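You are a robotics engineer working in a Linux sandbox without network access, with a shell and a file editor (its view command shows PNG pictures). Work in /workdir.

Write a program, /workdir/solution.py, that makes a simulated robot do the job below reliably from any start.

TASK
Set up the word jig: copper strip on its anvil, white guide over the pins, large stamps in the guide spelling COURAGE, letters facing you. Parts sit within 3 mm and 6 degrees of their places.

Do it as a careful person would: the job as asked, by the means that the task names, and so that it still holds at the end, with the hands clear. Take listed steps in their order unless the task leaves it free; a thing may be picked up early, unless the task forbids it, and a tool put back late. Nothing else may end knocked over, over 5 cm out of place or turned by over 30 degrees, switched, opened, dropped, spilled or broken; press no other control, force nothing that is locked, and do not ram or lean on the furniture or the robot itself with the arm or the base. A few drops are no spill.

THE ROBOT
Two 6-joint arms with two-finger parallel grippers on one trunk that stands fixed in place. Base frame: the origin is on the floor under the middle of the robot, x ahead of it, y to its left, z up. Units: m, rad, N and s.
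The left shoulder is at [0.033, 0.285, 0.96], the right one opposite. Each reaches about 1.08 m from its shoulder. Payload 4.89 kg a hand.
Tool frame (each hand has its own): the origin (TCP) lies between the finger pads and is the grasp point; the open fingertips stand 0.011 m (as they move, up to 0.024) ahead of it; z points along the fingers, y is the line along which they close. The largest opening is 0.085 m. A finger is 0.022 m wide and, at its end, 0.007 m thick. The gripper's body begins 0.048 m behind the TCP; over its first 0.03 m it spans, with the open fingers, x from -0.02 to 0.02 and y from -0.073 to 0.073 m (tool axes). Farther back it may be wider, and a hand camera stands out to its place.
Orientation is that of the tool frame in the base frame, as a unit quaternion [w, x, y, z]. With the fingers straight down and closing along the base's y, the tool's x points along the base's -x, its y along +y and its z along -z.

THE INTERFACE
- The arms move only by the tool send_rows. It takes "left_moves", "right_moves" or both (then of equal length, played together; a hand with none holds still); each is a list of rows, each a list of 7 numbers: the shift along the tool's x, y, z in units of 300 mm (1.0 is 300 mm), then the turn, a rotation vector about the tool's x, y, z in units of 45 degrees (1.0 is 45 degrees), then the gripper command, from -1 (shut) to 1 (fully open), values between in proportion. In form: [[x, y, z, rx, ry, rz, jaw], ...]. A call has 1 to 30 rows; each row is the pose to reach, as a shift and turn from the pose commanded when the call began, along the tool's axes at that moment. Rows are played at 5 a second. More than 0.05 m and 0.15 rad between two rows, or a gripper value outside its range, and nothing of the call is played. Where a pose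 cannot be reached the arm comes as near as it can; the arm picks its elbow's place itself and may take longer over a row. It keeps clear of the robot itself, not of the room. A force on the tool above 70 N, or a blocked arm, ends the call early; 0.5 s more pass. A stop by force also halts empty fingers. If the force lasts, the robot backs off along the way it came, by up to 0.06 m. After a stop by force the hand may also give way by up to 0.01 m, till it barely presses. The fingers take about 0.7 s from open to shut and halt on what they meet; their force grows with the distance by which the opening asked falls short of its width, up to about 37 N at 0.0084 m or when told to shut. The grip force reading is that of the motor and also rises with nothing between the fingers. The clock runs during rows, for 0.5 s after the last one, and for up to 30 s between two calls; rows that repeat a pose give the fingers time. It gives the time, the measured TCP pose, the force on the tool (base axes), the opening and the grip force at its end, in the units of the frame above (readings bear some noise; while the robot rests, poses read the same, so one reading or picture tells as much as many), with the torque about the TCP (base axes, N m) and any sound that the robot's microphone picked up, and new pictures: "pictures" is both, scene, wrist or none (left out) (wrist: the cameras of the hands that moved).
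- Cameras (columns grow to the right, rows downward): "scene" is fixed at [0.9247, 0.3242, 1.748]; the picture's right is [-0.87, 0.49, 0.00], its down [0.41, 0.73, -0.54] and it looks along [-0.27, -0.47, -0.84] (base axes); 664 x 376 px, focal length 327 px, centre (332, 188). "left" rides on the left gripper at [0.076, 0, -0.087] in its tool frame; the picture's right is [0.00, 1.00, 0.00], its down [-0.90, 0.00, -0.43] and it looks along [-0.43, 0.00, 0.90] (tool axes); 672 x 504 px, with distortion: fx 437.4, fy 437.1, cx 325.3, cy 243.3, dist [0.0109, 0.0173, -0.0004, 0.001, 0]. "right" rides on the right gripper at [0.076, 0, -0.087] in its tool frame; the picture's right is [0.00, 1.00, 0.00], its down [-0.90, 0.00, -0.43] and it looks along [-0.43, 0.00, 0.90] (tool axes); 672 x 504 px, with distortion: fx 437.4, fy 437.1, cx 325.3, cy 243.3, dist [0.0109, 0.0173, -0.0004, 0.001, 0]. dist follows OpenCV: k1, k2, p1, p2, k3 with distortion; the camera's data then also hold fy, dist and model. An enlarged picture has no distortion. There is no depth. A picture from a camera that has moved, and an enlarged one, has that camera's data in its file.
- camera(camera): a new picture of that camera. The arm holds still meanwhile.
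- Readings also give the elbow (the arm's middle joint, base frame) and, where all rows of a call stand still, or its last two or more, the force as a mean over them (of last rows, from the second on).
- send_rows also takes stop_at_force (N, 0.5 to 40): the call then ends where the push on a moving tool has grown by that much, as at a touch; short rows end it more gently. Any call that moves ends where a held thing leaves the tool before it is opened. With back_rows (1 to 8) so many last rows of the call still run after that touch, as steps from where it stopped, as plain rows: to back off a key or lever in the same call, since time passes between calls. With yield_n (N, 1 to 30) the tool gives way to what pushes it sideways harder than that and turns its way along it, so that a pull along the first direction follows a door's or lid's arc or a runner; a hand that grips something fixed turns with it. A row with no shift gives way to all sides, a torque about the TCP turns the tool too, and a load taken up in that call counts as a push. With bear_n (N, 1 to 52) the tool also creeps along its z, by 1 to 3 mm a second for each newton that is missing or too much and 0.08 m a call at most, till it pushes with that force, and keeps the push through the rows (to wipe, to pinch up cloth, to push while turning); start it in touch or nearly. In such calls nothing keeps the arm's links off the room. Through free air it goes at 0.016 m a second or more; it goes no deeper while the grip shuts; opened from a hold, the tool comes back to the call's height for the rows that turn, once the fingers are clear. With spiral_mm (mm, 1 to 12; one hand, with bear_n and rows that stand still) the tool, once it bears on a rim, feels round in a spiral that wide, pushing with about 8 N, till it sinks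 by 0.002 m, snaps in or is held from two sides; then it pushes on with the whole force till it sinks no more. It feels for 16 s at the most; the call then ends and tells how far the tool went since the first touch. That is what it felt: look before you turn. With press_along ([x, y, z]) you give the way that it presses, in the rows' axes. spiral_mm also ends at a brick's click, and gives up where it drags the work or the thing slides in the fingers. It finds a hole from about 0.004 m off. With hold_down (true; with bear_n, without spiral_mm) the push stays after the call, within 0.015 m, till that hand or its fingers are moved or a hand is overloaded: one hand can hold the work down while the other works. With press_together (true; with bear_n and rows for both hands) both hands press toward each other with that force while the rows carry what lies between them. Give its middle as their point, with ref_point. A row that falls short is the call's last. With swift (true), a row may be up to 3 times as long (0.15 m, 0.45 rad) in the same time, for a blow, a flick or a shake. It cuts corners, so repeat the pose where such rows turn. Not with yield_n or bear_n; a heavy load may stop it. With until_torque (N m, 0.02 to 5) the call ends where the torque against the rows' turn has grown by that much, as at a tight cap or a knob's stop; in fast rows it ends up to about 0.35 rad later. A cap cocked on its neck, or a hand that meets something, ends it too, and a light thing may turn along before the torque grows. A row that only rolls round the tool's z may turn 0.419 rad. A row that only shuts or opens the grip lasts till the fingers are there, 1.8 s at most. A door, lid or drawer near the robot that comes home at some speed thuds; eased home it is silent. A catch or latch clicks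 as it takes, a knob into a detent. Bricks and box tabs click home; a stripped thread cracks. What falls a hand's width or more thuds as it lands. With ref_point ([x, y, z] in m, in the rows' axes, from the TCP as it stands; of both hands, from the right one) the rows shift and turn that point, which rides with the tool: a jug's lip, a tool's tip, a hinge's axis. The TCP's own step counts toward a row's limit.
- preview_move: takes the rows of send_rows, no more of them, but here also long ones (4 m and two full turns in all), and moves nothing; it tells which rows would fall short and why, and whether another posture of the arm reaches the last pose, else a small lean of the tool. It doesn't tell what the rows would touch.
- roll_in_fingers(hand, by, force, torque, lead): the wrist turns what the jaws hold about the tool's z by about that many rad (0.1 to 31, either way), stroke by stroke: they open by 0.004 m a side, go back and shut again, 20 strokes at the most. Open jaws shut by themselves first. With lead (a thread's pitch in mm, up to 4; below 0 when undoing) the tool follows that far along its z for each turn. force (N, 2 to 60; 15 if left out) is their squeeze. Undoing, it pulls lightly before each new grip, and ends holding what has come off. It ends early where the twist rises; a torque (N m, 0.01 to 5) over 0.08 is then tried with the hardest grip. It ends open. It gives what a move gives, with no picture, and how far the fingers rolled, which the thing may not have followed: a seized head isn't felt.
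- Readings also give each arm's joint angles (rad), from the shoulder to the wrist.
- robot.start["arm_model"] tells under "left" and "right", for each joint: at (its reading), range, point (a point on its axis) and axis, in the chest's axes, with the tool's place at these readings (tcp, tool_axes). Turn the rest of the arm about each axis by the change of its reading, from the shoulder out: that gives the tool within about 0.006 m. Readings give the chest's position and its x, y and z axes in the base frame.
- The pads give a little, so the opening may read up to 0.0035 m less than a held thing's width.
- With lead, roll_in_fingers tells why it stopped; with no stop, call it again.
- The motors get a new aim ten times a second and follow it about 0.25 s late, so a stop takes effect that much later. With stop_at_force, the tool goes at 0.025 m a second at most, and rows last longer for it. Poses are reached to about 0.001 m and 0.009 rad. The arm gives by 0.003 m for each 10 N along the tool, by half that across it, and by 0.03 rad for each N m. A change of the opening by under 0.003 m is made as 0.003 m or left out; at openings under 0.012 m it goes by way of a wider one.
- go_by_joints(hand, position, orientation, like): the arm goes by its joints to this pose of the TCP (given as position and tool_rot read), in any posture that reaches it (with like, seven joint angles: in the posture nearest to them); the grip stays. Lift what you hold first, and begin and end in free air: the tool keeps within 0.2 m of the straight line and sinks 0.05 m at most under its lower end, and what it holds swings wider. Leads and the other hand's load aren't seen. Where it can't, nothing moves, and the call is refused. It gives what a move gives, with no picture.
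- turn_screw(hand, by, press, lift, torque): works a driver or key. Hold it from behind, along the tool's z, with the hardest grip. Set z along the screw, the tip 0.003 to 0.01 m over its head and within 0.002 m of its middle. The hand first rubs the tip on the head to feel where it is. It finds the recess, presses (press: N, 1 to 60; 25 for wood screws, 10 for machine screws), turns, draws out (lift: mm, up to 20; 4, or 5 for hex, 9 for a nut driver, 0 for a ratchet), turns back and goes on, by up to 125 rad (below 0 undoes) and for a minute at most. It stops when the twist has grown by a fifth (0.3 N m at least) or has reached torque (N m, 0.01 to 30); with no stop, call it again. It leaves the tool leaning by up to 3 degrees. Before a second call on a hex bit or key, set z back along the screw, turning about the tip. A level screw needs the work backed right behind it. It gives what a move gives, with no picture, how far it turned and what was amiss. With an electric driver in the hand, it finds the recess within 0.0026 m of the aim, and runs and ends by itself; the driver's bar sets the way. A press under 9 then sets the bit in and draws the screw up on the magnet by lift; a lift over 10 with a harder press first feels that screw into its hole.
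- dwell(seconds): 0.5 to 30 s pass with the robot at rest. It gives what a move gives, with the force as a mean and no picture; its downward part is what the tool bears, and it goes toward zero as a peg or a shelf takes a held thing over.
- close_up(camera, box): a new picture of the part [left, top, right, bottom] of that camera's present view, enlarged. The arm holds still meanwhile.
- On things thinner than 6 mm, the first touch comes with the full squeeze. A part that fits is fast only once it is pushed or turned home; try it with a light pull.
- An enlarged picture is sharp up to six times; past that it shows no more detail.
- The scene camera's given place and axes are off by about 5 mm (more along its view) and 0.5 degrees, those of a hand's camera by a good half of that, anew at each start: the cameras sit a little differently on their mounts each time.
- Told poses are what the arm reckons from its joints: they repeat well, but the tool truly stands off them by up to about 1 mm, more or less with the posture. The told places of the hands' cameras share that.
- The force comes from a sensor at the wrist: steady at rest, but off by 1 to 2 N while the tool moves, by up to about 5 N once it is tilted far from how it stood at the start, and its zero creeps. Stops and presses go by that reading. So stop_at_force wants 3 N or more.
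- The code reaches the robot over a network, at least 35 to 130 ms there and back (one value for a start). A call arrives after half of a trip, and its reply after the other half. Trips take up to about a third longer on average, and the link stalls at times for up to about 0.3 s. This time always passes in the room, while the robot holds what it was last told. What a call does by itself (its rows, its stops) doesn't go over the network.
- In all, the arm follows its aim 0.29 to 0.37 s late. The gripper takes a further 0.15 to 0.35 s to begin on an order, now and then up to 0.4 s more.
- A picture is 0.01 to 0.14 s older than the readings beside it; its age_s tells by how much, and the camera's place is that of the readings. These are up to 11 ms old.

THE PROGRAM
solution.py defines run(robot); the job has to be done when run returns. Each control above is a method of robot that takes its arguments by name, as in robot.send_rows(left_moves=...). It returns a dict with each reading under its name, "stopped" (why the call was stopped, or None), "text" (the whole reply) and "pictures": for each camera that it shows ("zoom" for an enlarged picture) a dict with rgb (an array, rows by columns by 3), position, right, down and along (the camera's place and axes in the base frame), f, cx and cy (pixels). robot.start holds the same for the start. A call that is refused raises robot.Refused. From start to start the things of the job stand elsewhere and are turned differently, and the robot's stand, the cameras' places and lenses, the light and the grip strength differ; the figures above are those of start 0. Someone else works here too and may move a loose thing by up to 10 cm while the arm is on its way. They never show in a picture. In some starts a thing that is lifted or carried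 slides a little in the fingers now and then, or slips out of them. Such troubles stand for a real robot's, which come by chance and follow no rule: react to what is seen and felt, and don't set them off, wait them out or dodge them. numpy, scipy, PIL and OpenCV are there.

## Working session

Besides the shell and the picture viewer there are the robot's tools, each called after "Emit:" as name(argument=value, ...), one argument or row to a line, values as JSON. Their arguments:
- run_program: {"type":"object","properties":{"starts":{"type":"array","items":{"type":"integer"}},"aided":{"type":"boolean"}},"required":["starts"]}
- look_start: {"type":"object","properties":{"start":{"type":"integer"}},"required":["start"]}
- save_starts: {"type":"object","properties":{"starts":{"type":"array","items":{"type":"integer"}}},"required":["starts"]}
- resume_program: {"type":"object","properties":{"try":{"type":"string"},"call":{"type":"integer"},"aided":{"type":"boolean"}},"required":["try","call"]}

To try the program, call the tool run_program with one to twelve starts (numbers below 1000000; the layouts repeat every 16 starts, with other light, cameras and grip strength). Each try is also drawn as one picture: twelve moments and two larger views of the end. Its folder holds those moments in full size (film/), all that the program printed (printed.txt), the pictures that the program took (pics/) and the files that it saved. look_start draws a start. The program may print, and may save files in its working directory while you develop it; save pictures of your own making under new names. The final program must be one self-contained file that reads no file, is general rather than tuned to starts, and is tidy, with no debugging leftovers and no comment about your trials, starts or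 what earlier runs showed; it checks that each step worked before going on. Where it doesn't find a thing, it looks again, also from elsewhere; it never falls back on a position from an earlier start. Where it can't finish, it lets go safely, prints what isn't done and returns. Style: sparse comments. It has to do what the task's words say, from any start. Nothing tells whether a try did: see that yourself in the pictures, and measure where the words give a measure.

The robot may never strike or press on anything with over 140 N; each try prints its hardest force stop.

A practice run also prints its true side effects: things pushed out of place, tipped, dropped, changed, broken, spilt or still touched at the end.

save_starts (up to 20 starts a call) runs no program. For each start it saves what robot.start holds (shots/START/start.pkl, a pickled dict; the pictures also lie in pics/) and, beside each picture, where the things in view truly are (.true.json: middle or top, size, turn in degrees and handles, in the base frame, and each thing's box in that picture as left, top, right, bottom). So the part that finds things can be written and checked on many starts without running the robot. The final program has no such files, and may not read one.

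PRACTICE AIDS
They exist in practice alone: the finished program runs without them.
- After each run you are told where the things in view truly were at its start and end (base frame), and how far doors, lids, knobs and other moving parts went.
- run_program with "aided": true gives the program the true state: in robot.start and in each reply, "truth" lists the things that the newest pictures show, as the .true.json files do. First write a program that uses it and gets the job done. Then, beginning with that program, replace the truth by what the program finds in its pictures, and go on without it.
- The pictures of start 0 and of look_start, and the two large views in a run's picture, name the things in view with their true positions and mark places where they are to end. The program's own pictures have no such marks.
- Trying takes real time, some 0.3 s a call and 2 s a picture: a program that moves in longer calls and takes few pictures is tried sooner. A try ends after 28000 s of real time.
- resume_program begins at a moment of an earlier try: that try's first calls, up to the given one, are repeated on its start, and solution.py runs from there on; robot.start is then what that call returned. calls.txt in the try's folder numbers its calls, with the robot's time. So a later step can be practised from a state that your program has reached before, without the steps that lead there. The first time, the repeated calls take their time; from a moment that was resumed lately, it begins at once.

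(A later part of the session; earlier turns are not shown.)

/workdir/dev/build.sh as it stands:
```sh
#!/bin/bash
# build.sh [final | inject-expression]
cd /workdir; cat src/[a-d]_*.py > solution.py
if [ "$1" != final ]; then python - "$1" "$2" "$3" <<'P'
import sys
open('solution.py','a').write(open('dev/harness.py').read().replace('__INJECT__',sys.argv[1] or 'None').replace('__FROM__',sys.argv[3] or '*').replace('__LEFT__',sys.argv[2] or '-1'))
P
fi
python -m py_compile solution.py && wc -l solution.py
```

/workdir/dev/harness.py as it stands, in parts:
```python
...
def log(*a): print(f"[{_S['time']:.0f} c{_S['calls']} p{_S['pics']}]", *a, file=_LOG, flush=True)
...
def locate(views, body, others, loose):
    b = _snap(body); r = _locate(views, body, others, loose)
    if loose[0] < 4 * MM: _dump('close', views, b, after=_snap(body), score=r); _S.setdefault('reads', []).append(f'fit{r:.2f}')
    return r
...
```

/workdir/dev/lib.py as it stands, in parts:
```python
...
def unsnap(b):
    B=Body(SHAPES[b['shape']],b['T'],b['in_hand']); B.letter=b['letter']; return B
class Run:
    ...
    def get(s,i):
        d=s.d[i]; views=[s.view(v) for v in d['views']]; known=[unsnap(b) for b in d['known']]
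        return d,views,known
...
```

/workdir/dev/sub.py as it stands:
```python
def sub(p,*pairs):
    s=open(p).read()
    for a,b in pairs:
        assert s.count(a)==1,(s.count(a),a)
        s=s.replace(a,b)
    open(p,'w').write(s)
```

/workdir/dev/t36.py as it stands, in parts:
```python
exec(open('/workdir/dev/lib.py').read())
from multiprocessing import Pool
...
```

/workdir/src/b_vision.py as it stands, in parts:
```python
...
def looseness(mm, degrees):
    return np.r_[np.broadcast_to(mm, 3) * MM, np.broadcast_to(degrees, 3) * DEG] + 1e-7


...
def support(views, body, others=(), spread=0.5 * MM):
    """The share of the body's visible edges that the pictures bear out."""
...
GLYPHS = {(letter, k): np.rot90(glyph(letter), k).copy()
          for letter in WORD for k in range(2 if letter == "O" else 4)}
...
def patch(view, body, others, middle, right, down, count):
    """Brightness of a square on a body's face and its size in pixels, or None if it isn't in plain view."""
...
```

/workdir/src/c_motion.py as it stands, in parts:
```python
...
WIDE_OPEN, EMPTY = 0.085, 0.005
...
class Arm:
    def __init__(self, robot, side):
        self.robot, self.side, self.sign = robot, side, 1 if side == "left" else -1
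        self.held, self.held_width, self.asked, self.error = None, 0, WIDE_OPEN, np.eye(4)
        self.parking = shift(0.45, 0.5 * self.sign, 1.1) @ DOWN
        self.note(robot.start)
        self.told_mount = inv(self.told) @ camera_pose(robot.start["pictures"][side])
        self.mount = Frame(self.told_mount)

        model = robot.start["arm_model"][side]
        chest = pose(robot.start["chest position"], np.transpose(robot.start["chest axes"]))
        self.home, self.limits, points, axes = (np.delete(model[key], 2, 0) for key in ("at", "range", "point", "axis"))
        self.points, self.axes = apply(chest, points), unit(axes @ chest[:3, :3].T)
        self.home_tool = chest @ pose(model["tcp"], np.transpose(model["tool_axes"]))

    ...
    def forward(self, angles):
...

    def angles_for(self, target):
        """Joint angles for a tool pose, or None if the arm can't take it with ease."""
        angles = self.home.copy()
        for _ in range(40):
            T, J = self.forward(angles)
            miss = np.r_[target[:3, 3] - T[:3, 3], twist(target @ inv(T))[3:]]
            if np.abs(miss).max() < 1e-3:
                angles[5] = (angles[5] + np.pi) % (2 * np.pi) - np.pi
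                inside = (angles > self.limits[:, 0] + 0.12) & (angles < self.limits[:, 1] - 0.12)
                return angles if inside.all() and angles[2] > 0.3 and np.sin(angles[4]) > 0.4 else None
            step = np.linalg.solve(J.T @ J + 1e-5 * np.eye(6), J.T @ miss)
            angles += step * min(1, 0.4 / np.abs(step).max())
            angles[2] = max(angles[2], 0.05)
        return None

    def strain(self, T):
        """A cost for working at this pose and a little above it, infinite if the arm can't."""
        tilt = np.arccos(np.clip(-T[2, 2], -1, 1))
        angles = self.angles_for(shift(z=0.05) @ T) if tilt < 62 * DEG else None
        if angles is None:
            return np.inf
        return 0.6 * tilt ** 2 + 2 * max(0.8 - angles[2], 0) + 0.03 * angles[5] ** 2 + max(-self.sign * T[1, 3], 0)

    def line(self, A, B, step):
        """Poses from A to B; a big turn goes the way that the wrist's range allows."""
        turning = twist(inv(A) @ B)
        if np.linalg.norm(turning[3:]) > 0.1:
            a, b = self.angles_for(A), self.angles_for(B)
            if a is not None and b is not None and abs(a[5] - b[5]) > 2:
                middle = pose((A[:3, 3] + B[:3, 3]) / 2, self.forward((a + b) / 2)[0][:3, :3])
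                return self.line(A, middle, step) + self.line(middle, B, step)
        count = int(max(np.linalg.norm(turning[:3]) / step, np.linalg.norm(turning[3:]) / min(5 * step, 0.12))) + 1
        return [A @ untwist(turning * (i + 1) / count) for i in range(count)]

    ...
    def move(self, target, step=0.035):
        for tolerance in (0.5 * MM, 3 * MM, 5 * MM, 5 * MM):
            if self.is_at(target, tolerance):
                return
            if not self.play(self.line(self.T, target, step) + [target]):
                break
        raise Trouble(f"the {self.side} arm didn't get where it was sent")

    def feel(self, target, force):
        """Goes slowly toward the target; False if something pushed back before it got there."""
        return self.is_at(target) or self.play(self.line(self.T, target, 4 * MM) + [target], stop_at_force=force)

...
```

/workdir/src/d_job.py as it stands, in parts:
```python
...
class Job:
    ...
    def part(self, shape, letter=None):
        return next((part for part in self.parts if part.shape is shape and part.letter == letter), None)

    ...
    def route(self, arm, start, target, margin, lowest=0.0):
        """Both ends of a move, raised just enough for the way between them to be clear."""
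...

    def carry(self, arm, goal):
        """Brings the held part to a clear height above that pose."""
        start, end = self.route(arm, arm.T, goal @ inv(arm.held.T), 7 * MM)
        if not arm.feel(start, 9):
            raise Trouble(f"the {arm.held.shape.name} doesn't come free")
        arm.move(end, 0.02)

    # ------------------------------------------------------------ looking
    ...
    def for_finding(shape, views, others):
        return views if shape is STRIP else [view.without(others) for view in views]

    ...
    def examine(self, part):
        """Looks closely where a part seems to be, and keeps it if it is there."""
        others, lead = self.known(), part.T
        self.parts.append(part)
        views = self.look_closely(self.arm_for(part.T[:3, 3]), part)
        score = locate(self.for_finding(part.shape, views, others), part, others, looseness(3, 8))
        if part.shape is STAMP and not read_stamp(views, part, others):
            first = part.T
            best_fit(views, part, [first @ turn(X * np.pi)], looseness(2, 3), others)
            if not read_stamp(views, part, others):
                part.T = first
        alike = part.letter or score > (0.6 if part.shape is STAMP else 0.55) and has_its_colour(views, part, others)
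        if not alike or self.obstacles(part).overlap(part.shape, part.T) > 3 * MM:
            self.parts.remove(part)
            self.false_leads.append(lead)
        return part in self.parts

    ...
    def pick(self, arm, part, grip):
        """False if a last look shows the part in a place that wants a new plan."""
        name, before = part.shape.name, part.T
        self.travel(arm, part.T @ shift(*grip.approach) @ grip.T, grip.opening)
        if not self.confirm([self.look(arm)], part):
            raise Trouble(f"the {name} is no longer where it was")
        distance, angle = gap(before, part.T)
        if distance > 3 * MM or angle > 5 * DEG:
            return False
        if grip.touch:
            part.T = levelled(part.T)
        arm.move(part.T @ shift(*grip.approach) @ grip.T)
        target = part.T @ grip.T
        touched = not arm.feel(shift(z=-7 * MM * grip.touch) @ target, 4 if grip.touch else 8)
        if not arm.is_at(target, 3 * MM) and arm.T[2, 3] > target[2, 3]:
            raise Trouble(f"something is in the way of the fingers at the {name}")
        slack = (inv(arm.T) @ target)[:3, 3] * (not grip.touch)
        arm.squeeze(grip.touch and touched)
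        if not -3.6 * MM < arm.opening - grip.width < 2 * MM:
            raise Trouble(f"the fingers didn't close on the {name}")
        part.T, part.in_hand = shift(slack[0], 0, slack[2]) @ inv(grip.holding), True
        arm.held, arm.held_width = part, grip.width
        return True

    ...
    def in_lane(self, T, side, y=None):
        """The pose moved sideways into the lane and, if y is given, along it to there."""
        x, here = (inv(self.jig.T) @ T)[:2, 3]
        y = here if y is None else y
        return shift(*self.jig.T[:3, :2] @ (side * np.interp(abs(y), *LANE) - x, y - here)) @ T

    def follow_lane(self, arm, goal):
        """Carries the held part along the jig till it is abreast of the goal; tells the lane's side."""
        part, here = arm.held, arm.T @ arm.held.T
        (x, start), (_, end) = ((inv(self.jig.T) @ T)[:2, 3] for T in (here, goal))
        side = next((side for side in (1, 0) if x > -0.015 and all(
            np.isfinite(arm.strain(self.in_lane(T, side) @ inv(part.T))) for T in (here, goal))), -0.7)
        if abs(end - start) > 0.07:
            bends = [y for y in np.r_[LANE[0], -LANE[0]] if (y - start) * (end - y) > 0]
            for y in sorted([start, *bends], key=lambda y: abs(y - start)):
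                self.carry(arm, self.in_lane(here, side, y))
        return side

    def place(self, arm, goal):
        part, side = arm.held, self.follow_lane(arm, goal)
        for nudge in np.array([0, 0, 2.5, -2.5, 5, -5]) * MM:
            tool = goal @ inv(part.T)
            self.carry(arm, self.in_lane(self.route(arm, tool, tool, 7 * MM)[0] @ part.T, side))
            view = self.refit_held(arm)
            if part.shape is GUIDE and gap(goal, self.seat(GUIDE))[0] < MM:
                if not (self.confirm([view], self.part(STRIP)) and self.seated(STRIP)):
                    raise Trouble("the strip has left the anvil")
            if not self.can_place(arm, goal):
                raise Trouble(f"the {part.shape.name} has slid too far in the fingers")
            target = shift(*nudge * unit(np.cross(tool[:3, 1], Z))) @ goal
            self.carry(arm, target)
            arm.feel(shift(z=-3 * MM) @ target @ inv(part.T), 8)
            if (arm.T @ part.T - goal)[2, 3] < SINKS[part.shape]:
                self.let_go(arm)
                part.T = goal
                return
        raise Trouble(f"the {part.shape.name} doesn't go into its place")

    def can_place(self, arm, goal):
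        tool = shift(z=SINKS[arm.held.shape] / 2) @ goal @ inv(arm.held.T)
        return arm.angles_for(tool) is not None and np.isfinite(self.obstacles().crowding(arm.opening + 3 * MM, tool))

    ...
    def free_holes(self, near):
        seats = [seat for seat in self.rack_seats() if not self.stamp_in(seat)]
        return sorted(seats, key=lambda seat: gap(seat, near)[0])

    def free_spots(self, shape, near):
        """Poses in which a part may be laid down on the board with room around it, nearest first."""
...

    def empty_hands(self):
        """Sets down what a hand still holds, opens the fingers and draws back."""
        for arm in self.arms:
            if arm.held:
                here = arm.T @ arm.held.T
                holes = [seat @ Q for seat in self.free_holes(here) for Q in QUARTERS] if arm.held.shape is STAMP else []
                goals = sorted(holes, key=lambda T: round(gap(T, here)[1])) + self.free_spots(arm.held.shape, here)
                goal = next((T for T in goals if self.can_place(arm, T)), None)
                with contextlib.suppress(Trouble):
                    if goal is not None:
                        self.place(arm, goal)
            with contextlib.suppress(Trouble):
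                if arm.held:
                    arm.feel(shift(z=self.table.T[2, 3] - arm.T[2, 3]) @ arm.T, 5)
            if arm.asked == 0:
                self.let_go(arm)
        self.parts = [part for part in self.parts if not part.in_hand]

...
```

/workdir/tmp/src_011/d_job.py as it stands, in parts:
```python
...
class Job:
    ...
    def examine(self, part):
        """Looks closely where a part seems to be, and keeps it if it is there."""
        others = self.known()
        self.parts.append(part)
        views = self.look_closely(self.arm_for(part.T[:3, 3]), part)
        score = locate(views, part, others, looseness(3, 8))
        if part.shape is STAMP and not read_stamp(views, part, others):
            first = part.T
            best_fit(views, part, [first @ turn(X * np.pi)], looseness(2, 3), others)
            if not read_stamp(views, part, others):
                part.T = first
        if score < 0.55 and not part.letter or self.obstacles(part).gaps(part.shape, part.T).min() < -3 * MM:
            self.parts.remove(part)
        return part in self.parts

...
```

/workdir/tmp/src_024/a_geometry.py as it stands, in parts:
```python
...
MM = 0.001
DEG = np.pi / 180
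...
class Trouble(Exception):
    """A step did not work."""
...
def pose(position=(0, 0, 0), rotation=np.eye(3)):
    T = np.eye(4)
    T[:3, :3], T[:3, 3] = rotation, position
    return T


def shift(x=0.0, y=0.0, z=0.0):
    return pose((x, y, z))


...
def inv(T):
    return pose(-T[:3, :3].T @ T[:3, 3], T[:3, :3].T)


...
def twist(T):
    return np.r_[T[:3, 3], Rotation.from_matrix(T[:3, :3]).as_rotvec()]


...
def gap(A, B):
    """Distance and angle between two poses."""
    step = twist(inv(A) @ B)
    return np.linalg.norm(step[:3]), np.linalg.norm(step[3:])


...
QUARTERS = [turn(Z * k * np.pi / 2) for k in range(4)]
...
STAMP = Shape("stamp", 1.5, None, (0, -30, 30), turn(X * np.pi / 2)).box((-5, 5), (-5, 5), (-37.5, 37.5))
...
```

```bash
cd /workdir && python - <<'E'
exec(open('dev/sub.py').read())
sub('src/c_motion.py',
('''    def angles_for(self, target):
        """Joint angles for a tool pose, or None if the arm can't take it with ease."""''','''    def angles_for(self, target, margin=0.0):
        """Joint angles for a tool pose, or None if the arm can't take it with that much to spare."""'''),
('(angles > self.limits[:, 0] + 0.12) & (angles < self.limits[:, 1] - 0.12)','(angles > self.limits[:, 0] + margin) & (angles < self.limits[:, 1] - margin)'),
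('self.angles_for(shift(z=0.05) @ T) if','self.angles_for(shift(z=0.05) @ T, 0.25) if'),
('a, b = self.angles_for(A), self.angles_for(B)','a, b = self.angles_for(A, -0.1), self.angles_for(B, -0.1)'))
sub('src/d_job.py',
('''        score = locate(self.for_finding(part.shape, views, others), part, others, looseness(3, 8))
''','''        locate(views, part, others, looseness(3, 8))
        score = support(self.for_finding(part.shape, views, others), part, others)
'''),
('score > (0.6 if part.shape is STAMP else 0.55) and','score > 0.55 and'))
E
cat > dev/t37.py <<'E'
exec(open('/workdir/dev/lib.py').read())
R=Run('028_start74'); i=[i for i,d in enumerate(R.d) if d['tag']=='close' and d['calls']==246][0]
d,views,known=R.get(i); others=known[:-1]; b=unsnap(d['body']); locate(views,b,others,looseness(3,8))
for v in views:
    p=patch(v,b,others,37.5*Z,-Y,-X,44)
    if p: print(round(p[1]),sorted([(round(float(cv2.matchTemplate(p[0],g,cv2.TM_CCOEFF_NORMED).max()),2),k) for k,g in GLYPHS.items()])[-2:])
E
python dev/t37.py; dev/build.sh 'drops(stamp=0.7)'
```

```text
25 [(0.76, ('U', 2)), (0.95, ('R', 0))]
26 [(0.54, ('E', 0)), (0.61, ('R', 0))]
1628 solution.py
```

Emit:
run_program(
  starts=[79,80,81,82,83,84],
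  aided=true,
)

```text
start 79: the program ran to its end; ended at 1797 s after 973 calls; force stops 0; side effects: none; picture: runs/029_start79/film.png
truly, at the start (base frame, m): copper strip middle [0.74, -0.108, 0.822], turned -90.0 degrees; stamp guide middle [0.845, 0.1, 0.821], turned -90.0 degrees; large letter stamp middle [0.83, 0.324, 0.846], turned -90.0 degrees; large letter stamp middle [0.83, -0.092, 0.846], turned -90.0 degrees; large letter stamp middle [0.83, -0.156, 0.846], turned -90.0 degrees; large letter stamp middle [0.83, -0.124, 0.846], turned -90.0 degrees; large letter stamp middle [0.83, 0.356, 0.846], turned -90.0 degrees; large letter stamp middle [0.83, 0.26, 0.846], turned -90.0 degrees; large letter stamp middle [0.83, 0.292, 0.846], turned -90.0 degrees; word jig middle [0.745, 0.1, 0.842], turned -90.0 degrees
truly, at the end (base frame, m): copper strip middle [0.745, 0.101, 0.838], turned -90.0 degrees; stamp guide middle [0.745, 0.1, 0.857], turned -90.0 degrees; large letter stamp middle [0.745, 0.154, 0.876], turned -90.0 degrees; large letter stamp middle [0.745, 0.136, 0.876], turned -90.0 degrees; large letter stamp middle [0.745, 0.118, 0.876], turned -90.0 degrees; large letter stamp middle [0.745, 0.1, 0.876], turned -90.0 degrees; large letter stamp middle [0.745, 0.082, 0.876], turned -90.0 degrees; large letter stamp middle [0.745, 0.064, 0.876], turned -90.0 degrees; large letter stamp middle [0.745, 0.046, 0.876], turned -90.0 degrees
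truly, parts that move: silverware drawer slides from 0 (shut) to 330 (open) mm: 0 at the start, 0 to 0 on the way, 0 at the end; silver blank length turns from 0 (shut) to 75 (open) degrees: 0 at the start, 0 to 0 on the way, 0 at the end; tool drawer slides from 0 (shut) to 330 (open) mm: 0 at the start, 0 to 0 on the way, 0 at the end; silver blank length turns from 0 (shut) to 75 (open) degrees: 0 at the start, 0 to 0 on the way, 0 at the end; silver blank length turns from 0 (shut) to 75 (open) degrees: 0 at the start, 0 to 0 on the way, 0 at the end; punch lever turns from 0 (shut) to 80 (open) degrees: -0 at the start, -0 to -0 on the way, -0 at the end; silver blank length turns from 0 (shut) to 75 (open) degrees: 0 at the start, 0 to 0 on the way, 0 at the end
Setback: the stamp slipped out of the fingers.
Setback: the stamp slipped out of the fingers.
Setback: the stamp slipped out of the fingers.
Setback: the stamp slipped out of the fingers.
Setback: the stamp slipped out of the fingers.
Setback: the stamp slipped out of the fingers.
Setback: the stamp slipped out of the fingers.
Setback: the stamp slipped out of the fingers.
Setback: the stamp slipped out of the fingers.
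The jig is set up for COURAGE.

start 80: the program ran to its end; ended at 2223 s after 1105 calls; force stops 0; side effects: large R on the floor; picture: runs/029_start80/film.png
truly, at the start (base frame, m): copper strip middle [0.79, -0.258, 0.822], turned -90.0 degrees; stamp guide middle [0.891, -0.084, 0.821], turned 111.0 degrees; large letter stamp middle [0.88, 0.174, 0.846], turned -90.0 degrees; large letter stamp middle [0.88, -0.242, 0.846], turned -90.0 degrees; large letter stamp middle [0.88, -0.306, 0.846], turned -90.0 degrees; large letter stamp middle [0.88, -0.274, 0.846], turned -90.0 degrees; large letter stamp middle [0.88, 0.206, 0.846], turned -90.0 degrees; large letter stamp middle [0.88, 0.11, 0.846], turned -90.0 degrees; large letter stamp middle [0.88, 0.142, 0.846], turned -90.0 degrees; spare letter stamp middle [0.88, -0.21, 0.846], turned -90.0 degrees; word jig middle [0.795, -0.05, 0.842], turned -90.0 degrees; blue work board middle [0.835, -0.05, 0.815], turned -90.0 degrees
truly, at the end (base frame, m): stamp guide middle [0.795, -0.05, 0.857], turned 90.0 degrees; large letter stamp middle [0.795, 0.004, 0.876], turned -90.0 degrees; large letter stamp middle [0.795, -0.014, 0.876], turned -89.0 degrees; large letter stamp middle [0.795, -0.033, 0.876], turned -90.0 degrees; large letter stamp middle [0.655, -0.159, 0.005], turned -39.0 degrees; large letter stamp middle [0.88, 0.206, 0.846], turned -90.0 degrees; large letter stamp middle [0.88, 0.11, 0.846], turned -90.0 degrees; large letter stamp middle [0.88, 0.142, 0.846], turned -90.0 degrees
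truly, parts that move: silverware drawer slides from 0 (shut) to 330 (open) mm: 0 at the start, 0 to 0 on the way, 0 at the end; silver blank length turns from 0 (shut) to 75 (open) degrees: 0 at the start, 0 to 0 on the way, 0 at the end; stock drawer slides from 0 (shut) to 330 (open) mm: 0 at the start, 0 to 0 on the way, 0 at the end; tool drawer slides from 0 (shut) to 330 (open) mm: 0 at the start, 0 to 0 on the way, 0 at the end; silver blank length turns from 0 (shut) to 75 (open) degrees: 0 at the start, 0 to 0 on the way, 0 at the end; silver blank length turns from 0 (shut) to 75 (open) degrees: 0 at the start, 0 to 0 on the way, 0 at the end; silver blank length turns from 0 (shut) to 75 (open) degrees: 0 at the start, 0 to 0 on the way, 0 at the end
Setback: the stamp slipped out of the fingers.
Setback: there is no way to take a stamp.
Setback: there is no way to take a stamp.
Setback: the stamp slipped out of the fingers.
Setback: the stamp slipped out of the fingers.
Setback: the stamp U isn't in sight.
Setback: the stamp slipped out of the fingers.
Setback: the right arm didn't get where it was sent.
Setback: the stamp R isn't in sight.
Setback: the stamp R isn't in sight.
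Not in place: R, A, G, E.

start 81: the program ran to its end; ended at 1102 s after 527 calls; force stops 0; side effects: none; picture: runs/029_start81/film.png
truly, at the start (base frame, m): copper strip middle [0.79, -0.158, 0.822], turned -90.0 degrees; stamp guide middle [0.895, 0.05, 0.821], turned -90.0 degrees; large letter stamp middle [0.88, 0.274, 0.846], turned -90.0 degrees; large letter stamp middle [0.88, -0.142, 0.846], turned -90.0 degrees; large letter stamp middle [0.88, -0.206, 0.846], turned -90.0 degrees; large letter stamp middle [0.88, -0.174, 0.846], turned -90.0 degrees; large letter stamp middle [0.88, 0.306, 0.846], turned -90.0 degrees; large letter stamp middle [0.88, 0.21, 0.846], turned -90.0 degrees; large letter stamp middle [0.88, 0.242, 0.846], turned -90.0 degrees
truly, at the end (base frame, m): copper strip middle [0.795, 0.051, 0.838], turned -90.0 degrees; stamp guide middle [0.796, 0.05, 0.857], turned -90.0 degrees; large letter stamp middle [0.795, 0.104, 0.876], turned -90.0 degrees; large letter stamp middle [0.795, 0.086, 0.876], turned -90.0 degrees; large letter stamp middle [0.795, 0.068, 0.876], turned -90.0 degrees; large letter stamp middle [0.795, 0.05, 0.876], turned -90.0 degrees; large letter stamp middle [0.796, 0.032, 0.876], turned -90.0 degrees; large letter stamp middle [0.796, 0.014, 0.876], turned -90.0 degrees; large letter stamp middle [0.796, -0.004, 0.876], turned -90.0 degrees
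truly, parts that move: silverware drawer slides from 0 (shut) to 330 (open) mm: 0 at the start, 0 to 0 on the way, 0 at the end; silver blank length turns from 0 (shut) to 75 (open) degrees: 0 at the start, 0 to 0 on the way, 0 at the end; tool drawer slides from 0 (shut) to 330 (open) mm: 0 at the start, 0 to 0 on the way, 0 at the end; silver blank length turns from 0 (shut) to 75 (open) degrees: 0 at the start, 0 to 0 on the way, 0 at the end; silver blank length turns from 0 (shut) to 75 (open) degrees: 0 at the start, 0 to 0 on the way, 0 at the end
Setback: the stamp slipped out of the fingers.
Setback: the left arm didn't get where it was sent.
Setback: the stamp slipped out of the fingers.
The jig is set up for COURAGE.

start 82: the program ran to its end; ended at 1111 s after 577 calls; force stops 0; side effects: none; picture: runs/029_start82/film.png
truly, at the start (base frame, m): copper strip middle [0.64, -0.158, 0.822], turned -90.0 degrees; stamp guide middle [0.573, -0.055, 0.816], turned 91.0 degrees; large letter stamp middle [0.73, 0.274, 0.846], turned -90.0 degrees; large letter stamp middle [0.73, -0.142, 0.846], turned -90.0 degrees; large letter stamp middle [0.73, -0.206, 0.846], turned -90.0 degrees; large letter stamp middle [0.73, -0.174, 0.846], turned -90.0 degrees; large letter stamp middle [0.73, 0.306, 0.846], turned -90.0 degrees; large letter stamp middle [0.73, 0.21, 0.846], turned -90.0 degrees; large letter stamp middle [0.73, 0.242, 0.846], turned -90.0 degrees; finished cuff bracelet middle [0.852, 0.351, 0.803], turned -10.0 degrees; word jig middle [0.645, 0.05, 0.842], turned -90.0 degrees; blue work board middle [0.685, 0.05, 0.815], turned -90.0 degrees; brass key tag middle [0.845, 0.45, 0.801], turned -85.0 degrees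; spare letter stamp middle [0.73, -0.11, 0.846], turned -90.0 degrees; small letter stamp middle [0.865, 0.153, 0.803], turned -96.0 degrees; small letter stamp middle [0.87, 0.121, 0.803], turned -82.0 degrees
truly, at the end (base frame, m): stamp guide middle [0.645, 0.049, 0.857], turned 90.0 degrees; large letter stamp middle [0.645, 0.103, 0.876], turned -90.0 degrees; large letter stamp middle [0.645, 0.085, 0.876], turned -90.0 degrees; large letter stamp middle [0.645, 0.068, 0.876], turned -90.0 degrees; large letter stamp middle [0.645, 0.05, 0.876], turned -90.0 degrees; large letter stamp middle [0.645, 0.031, 0.876], turned -90.0 degrees; large letter stamp middle [0.645, 0.014, 0.876], turned -90.0 degrees; large letter stamp middle [0.645, -0.004, 0.876], turned -90.0 degrees; punch lever middle [0.825, -0.61, 1.048], turned to -0.0 degrees (shut 0.0, open 80.0); punch pin middle [0.8, -0.61, 0.873], slid to 0.0 (shut 0.0, open 0.016)
truly, parts that move: silver blank length turns from 0 (shut) to 75 (open) degrees: 0 at the start, 0 to 0 on the way, 0 at the end; silverware drawer slides from 0 (shut) to 330 (open) mm: 0 at the start, 0 to 0 on the way, 0 at the end; tool drawer slides from 0 (shut) to 330 (open) mm: 0 at the start, 0 to 0 on the way, 0 at the end; silver blank length turns from 0 (shut) to 75 (open) degrees: 0 at the start, 0 to 0 on the way, 0 at the end; silver blank length turns from 0 (shut) to 75 (open) degrees: 0 at the start, 0 to 0 on the way, 0 at the end; silver blank length turns from 0 (shut) to 75 (open) degrees: 0 at the start, 0 to 0 on the way, 0 at the end; stock drawer slides from 0 (shut) to 330 (open) mm: 0 at the start, 0 to 0 on the way, 0 at the end; punch lever turns from 0 (shut) to 80 (open) degrees: -0 at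 the start, -0 to -0 on the way, -0 at the end
Setback: the stamp slipped out of the fingers.
Setback: the stamp slipped out of the fingers.
Setback: the stamp is no longer where it was.
Setback: the stamp slipped out of the fingers.
The jig is set up for COURAGE.

start 83: the program ran to its end; ended at 679 s after 344 calls; force stops 0; side effects: none; picture: runs/029_start83/film.png
truly, at the start (base frame, m): copper strip middle [0.79, -0.258, 0.822], turned -90.0 degrees; stamp guide middle [0.895, -0.05, 0.821], turned -90.0 degrees; large letter stamp middle [0.88, 0.174, 0.846], turned -90.0 degrees; large letter stamp middle [0.88, -0.242, 0.846], turned -90.0 degrees; large letter stamp middle [0.88, -0.306, 0.846], turned -90.0 degrees; large letter stamp middle [0.88, -0.274, 0.846], turned -90.0 degrees; large letter stamp middle [0.88, 0.206, 0.846], turned -90.0 degrees; large letter stamp middle [0.88, 0.11, 0.846], turned -90.0 degrees; large letter stamp middle [0.88, 0.142, 0.846], turned -90.0 degrees
truly, at the end (base frame, m): stamp guide middle [0.795, -0.05, 0.857], turned -90.0 degrees; large letter stamp middle [0.796, 0.004, 0.876], turned -90.0 degrees; large letter stamp middle [0.796, -0.014, 0.876], turned -90.0 degrees; large letter stamp middle [0.796, -0.032, 0.876], turned -90.0 degrees; large letter stamp middle [0.795, -0.05, 0.876], turned -90.0 degrees; large letter stamp middle [0.795, -0.068, 0.876], turned -90.0 degrees; large letter stamp middle [0.796, -0.086, 0.876], turned -90.0 degrees; large letter stamp middle [0.796, -0.104, 0.876], turned -90.0 degrees
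truly, parts that move: silverware drawer slides from 0 (shut) to 330 (open) mm: 0 at the start, 0 to 0 on the way, 0 at the end; silver blank length turns from 0 (shut) to 75 (open) degrees: 0 at the start, 0 to 0 on the way, 0 at the end; tool drawer slides from 0 (shut) to 330 (open) mm: 0 at the start, 0 to 0 on the way, 0 at the end; silver blank length turns from 0 (shut) to 75 (open) degrees: 0 at the start, 0 to 0 on the way, 0 at the end; silver blank length turns from 0 (shut) to 75 (open) degrees: 0 at the start, 0 to 0 on the way, 0 at the end; silver blank length turns from 0 (shut) to 75 (open) degrees: 0 at the start, 0 to 0 on the way, 0 at the end
Setback: the stamp slipped out of the fingers.
The jig is set up for COURAGE.

start 84: the program ran to its end; ended at 1589 s after 827 calls; force stops 0; side effects: none; picture: runs/029_start84/film.png
truly, at the start (base frame, m): copper strip middle [0.74, -0.258, 0.822], turned -90.0 degrees; stamp guide middle [0.895, 0.107, 0.818], turned 100.0 degrees; large letter stamp middle [0.83, 0.174, 0.846], turned -90.0 degrees; large letter stamp middle [0.83, -0.242, 0.846], turned -90.0 degrees; large letter stamp middle [0.83, -0.306, 0.846], turned -90.0 degrees; large letter stamp middle [0.83, -0.274, 0.846], turned -90.0 degrees; large letter stamp middle [0.83, 0.206, 0.846], turned -90.0 degrees; large letter stamp middle [0.83, 0.11, 0.846], turned -90.0 degrees; large letter stamp middle [0.83, 0.142, 0.846], turned -90.0 degrees; spare letter stamp middle [0.83, -0.21, 0.846], turned -90.0 degrees; word jig middle [0.745, -0.05, 0.842], turned -90.0 degrees; blue work board middle [0.785, -0.05, 0.815], turned -90.0 degrees
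truly, at the end (base frame, m): copper strip middle [0.745, -0.05, 0.838], turned -90.0 degrees; stamp guide middle [0.745, -0.05, 0.857], turned 90.0 degrees; large letter stamp middle [0.745, 0.004, 0.876], turned -90.0 degrees; large letter stamp middle [0.745, -0.014, 0.876], turned -90.0 degrees; large letter stamp middle [0.745, -0.032, 0.876], turned -90.0 degrees; large letter stamp middle [0.745, -0.05, 0.876], turned -90.0 degrees; large letter stamp middle [0.745, -0.068, 0.876], turned -90.0 degrees; large letter stamp middle [0.745, -0.086, 0.876], turned -90.0 degrees; large letter stamp middle [0.745, -0.104, 0.876], turned -90.0 degrees
truly, parts that move: silverware drawer slides from 0 (shut) to 330 (open) mm: 0 at the start, 0 to 0 on the way, 0 at the end; silver blank length turns from 0 (shut) to 75 (open) degrees: 0 at the start, 0 to 0 on the way, 0 at the end; silver blank length turns from 0 (shut) to 75 (open) degrees: 0 at the start, 0 to 0 on the way, 0 at the end; silver blank length turns from 0 (shut) to 75 (open) degrees: 0 at the start, 0 to 0 on the way, 0 at the end; silver blank length turns from 0 (shut) to 75 (open) degrees: 0 at the start, 0 to 0 on the way, 0 at the end; tool drawer slides from 0 (shut) to 330 (open) mm: 0 at the start, 0 to 0 on the way, 0 at the end
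Setback: the stamp slipped out of the fingers.
Setback: the stamp slipped out of the fingers.
Setback: the stamp is no longer where it was.
Setback: the stamp slipped out of the fingers.
Setback: the stamp slipped out of the fingers.
Setback: the stamp slipped out of the fingers.
Setback: the fingers didn't close on the stamp.
The jig is set up for COURAGE.
```

```bash
cd /workdir; cat > dev/cut.sh <<'E'
#!/bin/bash
# cut.sh RUN from to
awk -v a=$2 -v b=$3 '{c=substr($2,2)+0} c>=a&&c<=b' /workdir/runs/$1/log.txt | grep -v -E "inspect|confirm strip +True n0| bench s|confirm guide +True" | sed -E 's/^\[[0-9]+ (c[0-9]+)( p[0-9]+)?\]/\1/; s/moved \[0\. 0\. 0\. 0\. 0\. 0\.\] //; s/\. +/ /g; s/\.\]/]/g; s/ +/ /g; s/\[ /[/g; s/true yaw/y/; s/; the commanded pose.*//; s/out of reach, approached as far as the arm can//' | cut -c1-${W:-175}
E
chmod +x dev/cut.sh; grep -h -E "Setback" runs/029_start80/log.txt runs/029_start81/log.txt | cut -c1-70
```

```text
[288 c142] >>> Setback: the stamp slipped out of the fingers.
[361 c183] >>> Setback: there is no way to take a stamp.
[428 c205] >>> Setback: there is no way to take a stamp.
[627 c285] >>> Setback: the stamp slipped out of the fingers.
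[730 c342] >>> Setback: the stamp slipped out of the fingers.
[1047 c519] >>> Setback: the stamp U isn't in sight.
[1472 c731] >>> Setback: the stamp slipped out of the fingers.
[1598 c786] >>> Setback: the right arm didn't get where it was sent.
[1890 c949] >>> Setback: the stamp R isn't in sight.
[2189 c1101] >>> Setback: the stamp R isn't in sight.
[315 c156] >>> Setback: the stamp slipped out of the fingers.
[453 c214] >>> Setback: the left arm didn't get where it was sent.
[864 c413] >>> Setback: the stamp slipped out of the fingers.
```

```bash
cd /workdir && dev/cut.sh 029_start80 170 250 | head -14; echo ...; dev/cut.sh 029_start80 342 620 | grep -v "^c[0-9]* confirm stamp [CO] True" | head -20; echo ...; dev/cut.sh 029_start80 760 800; echo; dev/cut.sh 029_start81 190 220
```

```text
c183 examine stamp True fit0.77 O:0.69/s0.77 E:0.28/s0.64 from [824 -48 830] to [824 -48 830] r[90 3 2] err[-0.2 -0.6 -0.1] y -13.0 tilt 90 axis [5 -100 1]
c183 plan stamp none 7.1s
c183 plan stamp none 6.9s
c183 plan stamp none 3.6s
c183 >>> Setback: there is no way to take a stamp.
c196 confirm stamp True n474 s0.56>0.56 [824 -48 830] r[90 3 2] err[-0.2 -0.6 -0.1] y -13.0 tilt 90 -:0.00/s0.56
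c205 plan stamp none 3.4s
c205 plan stamp none 7.2s
c205 plan stamp none 4.4s
c205 >>> Setback: there is no way to take a stamp.
c218 confirm stamp True n515 s0.58>0.58 [824 -48 830] r[90 3 2] err[-0.2 -0.6 -0.1] y -13.0 tilt 90 -:0.00/s0.58
c227 plan stamp none 3.4s
c227 plan stamp left cost 2.1 open 85 depth 7 z [-1 -1 -100] cam [100 5 -1] tip [6.8 -2 -0 ] goal [791 149 814] 2.5s
c231 TEXT ['left hand : row 6 (row 6: joint 3 at its end (1 is at the shoulder); short by 0.006 m and 0.017 rad)']
...
c342 >>> Setback: the stamp slipped out of the fingers.
c374 candidates stamp 0.09@45 0.08@64 0.06@72 0.06@44
c374 find stamp False 11s
c428 candidates stamp 0.27@134 0.14@74 0.08@61 0.06@75
c446 examine stamp False fit0.47 A:0.32/s0.47 A:0.34/s0.47 from [751 197 813] to [749 195 814] r[-86 33 33] err[-130.6 -11.5 -32.2] y -90.0 tilt 0 axis [0 100 -0]
c460 examine stamp False fit0.26 E:0.17/s0.26 -:0.00/s0.24 from [808 -175 833] to [801 -178 843] r[-47 -54 151] err[38.1 -61.3 -0.6] y -86.0 tilt 25 axis [-57 -51 64]
c460 find stamp False 85s
c519 candidates stamp 0.11@96 0.08@66 0.06@75 0.04@71
c519 find stamp False 24s
c519 >>> Setback: the stamp U isn't in sight.
c545 candidates stamp 0.11@29 0.10@71 0.10@53 0.05@77
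c545 find stamp False 8s
c600 candidates stamp 0.08@75 0.05@77
c600 find stamp False 23s
...
c769 examine stamp R True fit0.80 R:0.95/s0.80 from [844 -240 813] to [843 -241 814] r[-90 3 -4] err[0.4 -0.5 0 ] y 179.0 tilt 90 axis [7 100 -0]
c769 plan stamp none 4.6s
c769 plan stamp R right cost 2.3 open 85 depth 7 z [-17 1 -99] cam [-98 7 17] tip [-6.7 0.1 0 ] goal [791 149 814] 3.4s
c773 confirm stamp R True n194 s0.80>0.80 [843 -241 814] r[-90 3 -4] err[0.4 -0.5 0 ] y 179.0 tilt 90 -:0.00/s0.80
c783 TEXT ['right hand : row 12 (row 12: joint 3 at its end (1 is at the shoulder); short by 0.02 m and 0.0 rad)']
c783 lag right 13 rows [20.3 0.3] [789 42 938]
c784 TEXT ['right hand : row 1 (row 1: joint 3 at its end (1 is at the shoulder); short by 0.007 m and 0.0 rad)']
c784 lag right 3 rows [17.2 0.5] [788 45 939]
c785 TEXT ['right hand : row 1 (row 1: joint 3 at its end (1 is at the shoulder); short by 0.015 m and 0.017 rad)']
c785 lag right 2 rows [14.8 0.6] [788 48 938]
c786 TEXT ['right hand : row 1 (row 1: joint 3 at its end (1 is at the shoulder); short by 0.013 m and 0.017 rad)']
c786 lag right 2 rows [13 0.7] [787 50 938]
c786 >>> Setback: the right arm didn't get where it was sent.
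c787 felt 5 short by [-0.6 -0.3 125.2]
c789 TEXT ['right hand : row 7 (row 7: joint 3 at its end (1 is at the shoulder); short by 0.005 m and 0.0 rad)']
c800 confirm stamp R False n645 s0.07>0.07 [792 49 916] r[-90 2 -5] err[-3.5 45.1 39.8] y -90.0 tilt 0

c191 candidates stamp 0.51@11 0.20@19
c206 examine stamp True fit0.75 -:0.00/s0.75 A:0.46/s0.66 from [838 -96 813] to [827 -95 812] r[71 66 65] err[-0.1 -0.2 -1.7] y -95.0 tilt 90 axis [100 -9 -0]
c206 plan stamp none 6.7s
c206 plan stamp left cost 1.8 open 28 depth 7 z [17 -3 -98] cam [98 -9 17] tip [0 -0.1 14.3] goal [890 100 813] 5.7s
c211 TEXT ['left hand : row 3 (row 3: joint 6 at its end (1 is at the shoulder); short by 0.004 m and 0.017 rad)']
c211 lag left 27 rows [88.8 21.7] [791 -22 954]
c212 TEXT ['left hand : row 1 (row 1: joint 6 at its end (1 is at the shoulder); short by 0.02 m and 0.087 rad)']
c212 lag left 5 rows [86.5 21.8] [793 -24 953]
c213 TEXT ['left hand : row 1 (row 1: joint 6 at its end (1 is at the shoulder); short by 0.021 m and 0.087 rad)']
c213 lag left 5 rows [85.2 21.8] [795 -24 953]
c214 TEXT ['left hand : row 1 (row 1: joint 6 at its end (1 is at the shoulder); short by 0.02 m and 0.087 rad)']
c214 lag left 5 rows [84.2 21.8] [796 -25 953]
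c214 >>> Setback: the left arm didn't get where it was sent.
```

```bash
cd /workdir && python - <<'E'
exec(open('dev/sub.py').read())
s=open('src/c_motion.py').read()
a=s.index('    def angles_for('); b=s.index('        count = int(max(np.linalg.norm(turning[:3])')
s=s[:a]+'''    def solve(self, target):
        """Joint angles for a tool pose, and the room that they leave, which is negative if it is out of reach."""
        angles = self.home.copy()
        for _ in range(40):
            T, J = self.forward(angles)
            miss = np.r_[target[:3, 3] - T[:3, 3], twist(target @ inv(T))[3:]]
            if np.abs(miss).max() < 1e-3:
                room = min(*(angles - self.limits[:, 0]), *(self.limits[:, 1] - angles), np.sin(angles[4]) - 0.15)
                return angles, room
            step = np.linalg.solve(J.T @ J + 1e-5 * np.eye(6), J.T @ miss)
            angles += step * min(1, 0.4 / np.abs(step).max())
            angles[2], angles[5] = max(angles[2], 0.05), (angles[5] + np.pi) % (2 * np.pi) - np.pi
        return angles, -1

    def reaches(self, target):
        return self.solve(target)[1] > 0.04

    def strain(self, T):
        """A cost for working at this pose and a little above it, infinite if the arm can't do so with ease."""
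        tilt = np.arccos(np.clip(-T[2, 2], -1, 1))
        angles, room = self.solve(shift(z=0.05) @ T) if tilt < 62 * DEG else (None, 0)
        if room < 0.25:
            return np.inf
        return 0.6 * tilt ** 2 + 2 * max(0.8 - angles[2], 0) + 0.03 * angles[5] ** 2 + max(-self.sign * T[1, 3], 0)

    def line(self, A, B, step):
        """Poses from A to B; a big turn goes the way that the wrist's range allows."""
        turning = twist(inv(A) @ B)
        if np.linalg.norm(turning[3:]) > 0.1 and split:
            a, b = self.solve(A)[0], self.solve(B)[0]
            if abs(a[5] - b[5]) > 2:
                middle = pose((A[:3, 3] + B[:3, 3]) / 2, self.forward((a + b) / 2)[0][:3, :3])
                return self.line(A, middle, step) + self.line(middle, B, step)
'''+s[b:]
s=s.replace('''    def line(self, A, B, step):''','''    def line(self, A, B, step, splits=2):''').replace('''if np.linalg.norm(turning[3:]) > 0.1 and split:''','''if splits and np.linalg.norm(turning[3:]) > 0.1:''').replace('self.line(A, middle, step) + self.line(middle, B, step)','self.line(A, middle, step, splits - 1) + self.line(middle, B, step, splits - 1)')
open('src/c_motion.py','w').write(s)
sub('src/c_motion.py',('self.held, self.held_width, self.asked, self.error = None, 0, WIDE_OPEN, np.eye(4)','''self.asked, self.error = WIDE_OPEN, np.eye(4)
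        self.held, self.held_width, self.taken_at = None, 0, None'''))
sub('src/d_job.py',
('arm.held, arm.held_width = part, grip.width','arm.held, arm.held_width, arm.taken_at = part, grip.width, arm.T'),
('arm.angles_for(tool) is not None and','arm.reaches(tool) and'),
('''    def carry(self, arm, goal):
        """Brings the held part to a clear height above that pose."""
        start, end = self.route(arm, arm.T, goal @ inv(arm.held.T), 7 * MM)
        if not arm.feel(start, 9):
            raise Trouble(f"the {arm.held.shape.name} doesn't come free")
        arm.move(end, 0.02)
''','''    def carry(self, arm, goal, optional=False):
        """Brings the held part to a clear height above that pose."""
        start, end = self.route(arm, arm.T, goal @ inv(arm.held.T), 7 * MM)
        if optional and not arm.reaches(end):
            return
        if not arm.feel(start, 9):
            raise Trouble(f"the {arm.held.shape.name} doesn't come free")
        arm.move(end, 0.02)
'''),
('self.carry(arm, self.in_lane(here, side, y))','self.carry(arm, self.in_lane(here, side, y), optional=True)'),
('''            self.carry(arm, self.in_lane(self.route(arm, tool, tool, 7 * MM)[0] @ part.T, side))
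''','''            above = self.route(arm, tool, tool, 7 * MM)[0] @ part.T
            beside = self.in_lane(above, side)
            self.carry(arm, beside if arm.reaches(beside @ inv(part.T)) else above)
'''),
('''    def empty_hands(self):
        """Sets down what a hand still holds, opens the fingers and draws back."""
        for arm in self.arms:
            if arm.held:
                here = arm.T @ arm.held.T
                holes = [seat @ Q for seat in self.free_holes(here) for Q in QUARTERS] if arm.held.shape is STAMP else []
                goals = sorted(holes, key=lambda T: round(gap(T, here)[1])) + self.free_spots(arm.held.shape, here)
                goal = next((T for T in goals if self.can_place(arm, T)), None)
                with contextlib.suppress(Trouble):
                    if goal is not None:
                        self.place(arm, goal)
            with contextlib.suppress(Trouble):
                if arm.held:
                    arm.feel(shift(z=self.table.T[2, 3] - arm.T[2, 3]) @ arm.T, 5)
            if arm.asked == 0:
''','''    def set_down(self, arm):
        """Puts the held part in a free hole or on a free spot."""
        part, here = arm.held, arm.T @ arm.held.T
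        goals = self.free_spots(part.shape, here)
        if part.shape is STAMP:
            goals = [T @ Q for T in self.free_holes(here) + goals for Q in QUARTERS]
        goals.sort(key=lambda T: round(gap(T, here)[1]))
        for goal in goals:
            if self.can_place(arm, goal) and np.isfinite(arm.strain(goal @ inv(part.T))):
                return self.place(arm, goal)

    def take_back(self, arm):
        self.carry(arm, arm.taken_at @ arm.held.T)
        arm.feel(arm.taken_at, 5)

    def empty_hands(self):
        for arm in self.arms:
            for attempt in (self.set_down, self.take_back):
                with contextlib.suppress(Trouble):
                    if arm.held:
                        attempt(arm)
            if arm.asked == 0:
'''))
E
grep -n "angles_for" src/*.py dev/harness.py; dev/cut.sh 029_start80 600 700 | grep -v "confirm stamp [CO] True" | head -5; grep -h "INJECT" runs/029_start80/log.txt | head -3;  dev/cut.sh 029_start80 320 342 | tail -3
```

```text
c600 candidates stamp 0.08@75 0.05@77
c600 find stamp False 23s
c656 candidates stamp 0.33@6 0.11@97 0.09@49 0.06@90
c668 examine stamp U True fit0.76 U:0.84/s0.76 from [760 -120 840] to [763 -118 844] r[-3 24 3] err[0.4 -0.5 0.1] y -86.0 tilt 25 axis [41 6 91]
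c668 plan stamp U right cost 1.1 open 28 depth 13 z [47 -0 -88] cam [-88 -7 -46] tip [1.2 0 0 ] goal [880 -307 846] 3.1s
[282 c138 p36] INJECTED DROP stamp
[725 c338 p90] INJECTED DROP stamp
[1465 c726 p221] INJECTED DROP stamp
c338 INJECTED DROP stamp
c341 STOPPED stopped in row 2 (right hand): the held thing left the tool
c342 >>> Setback: the stamp slipped out of the fingers.
```

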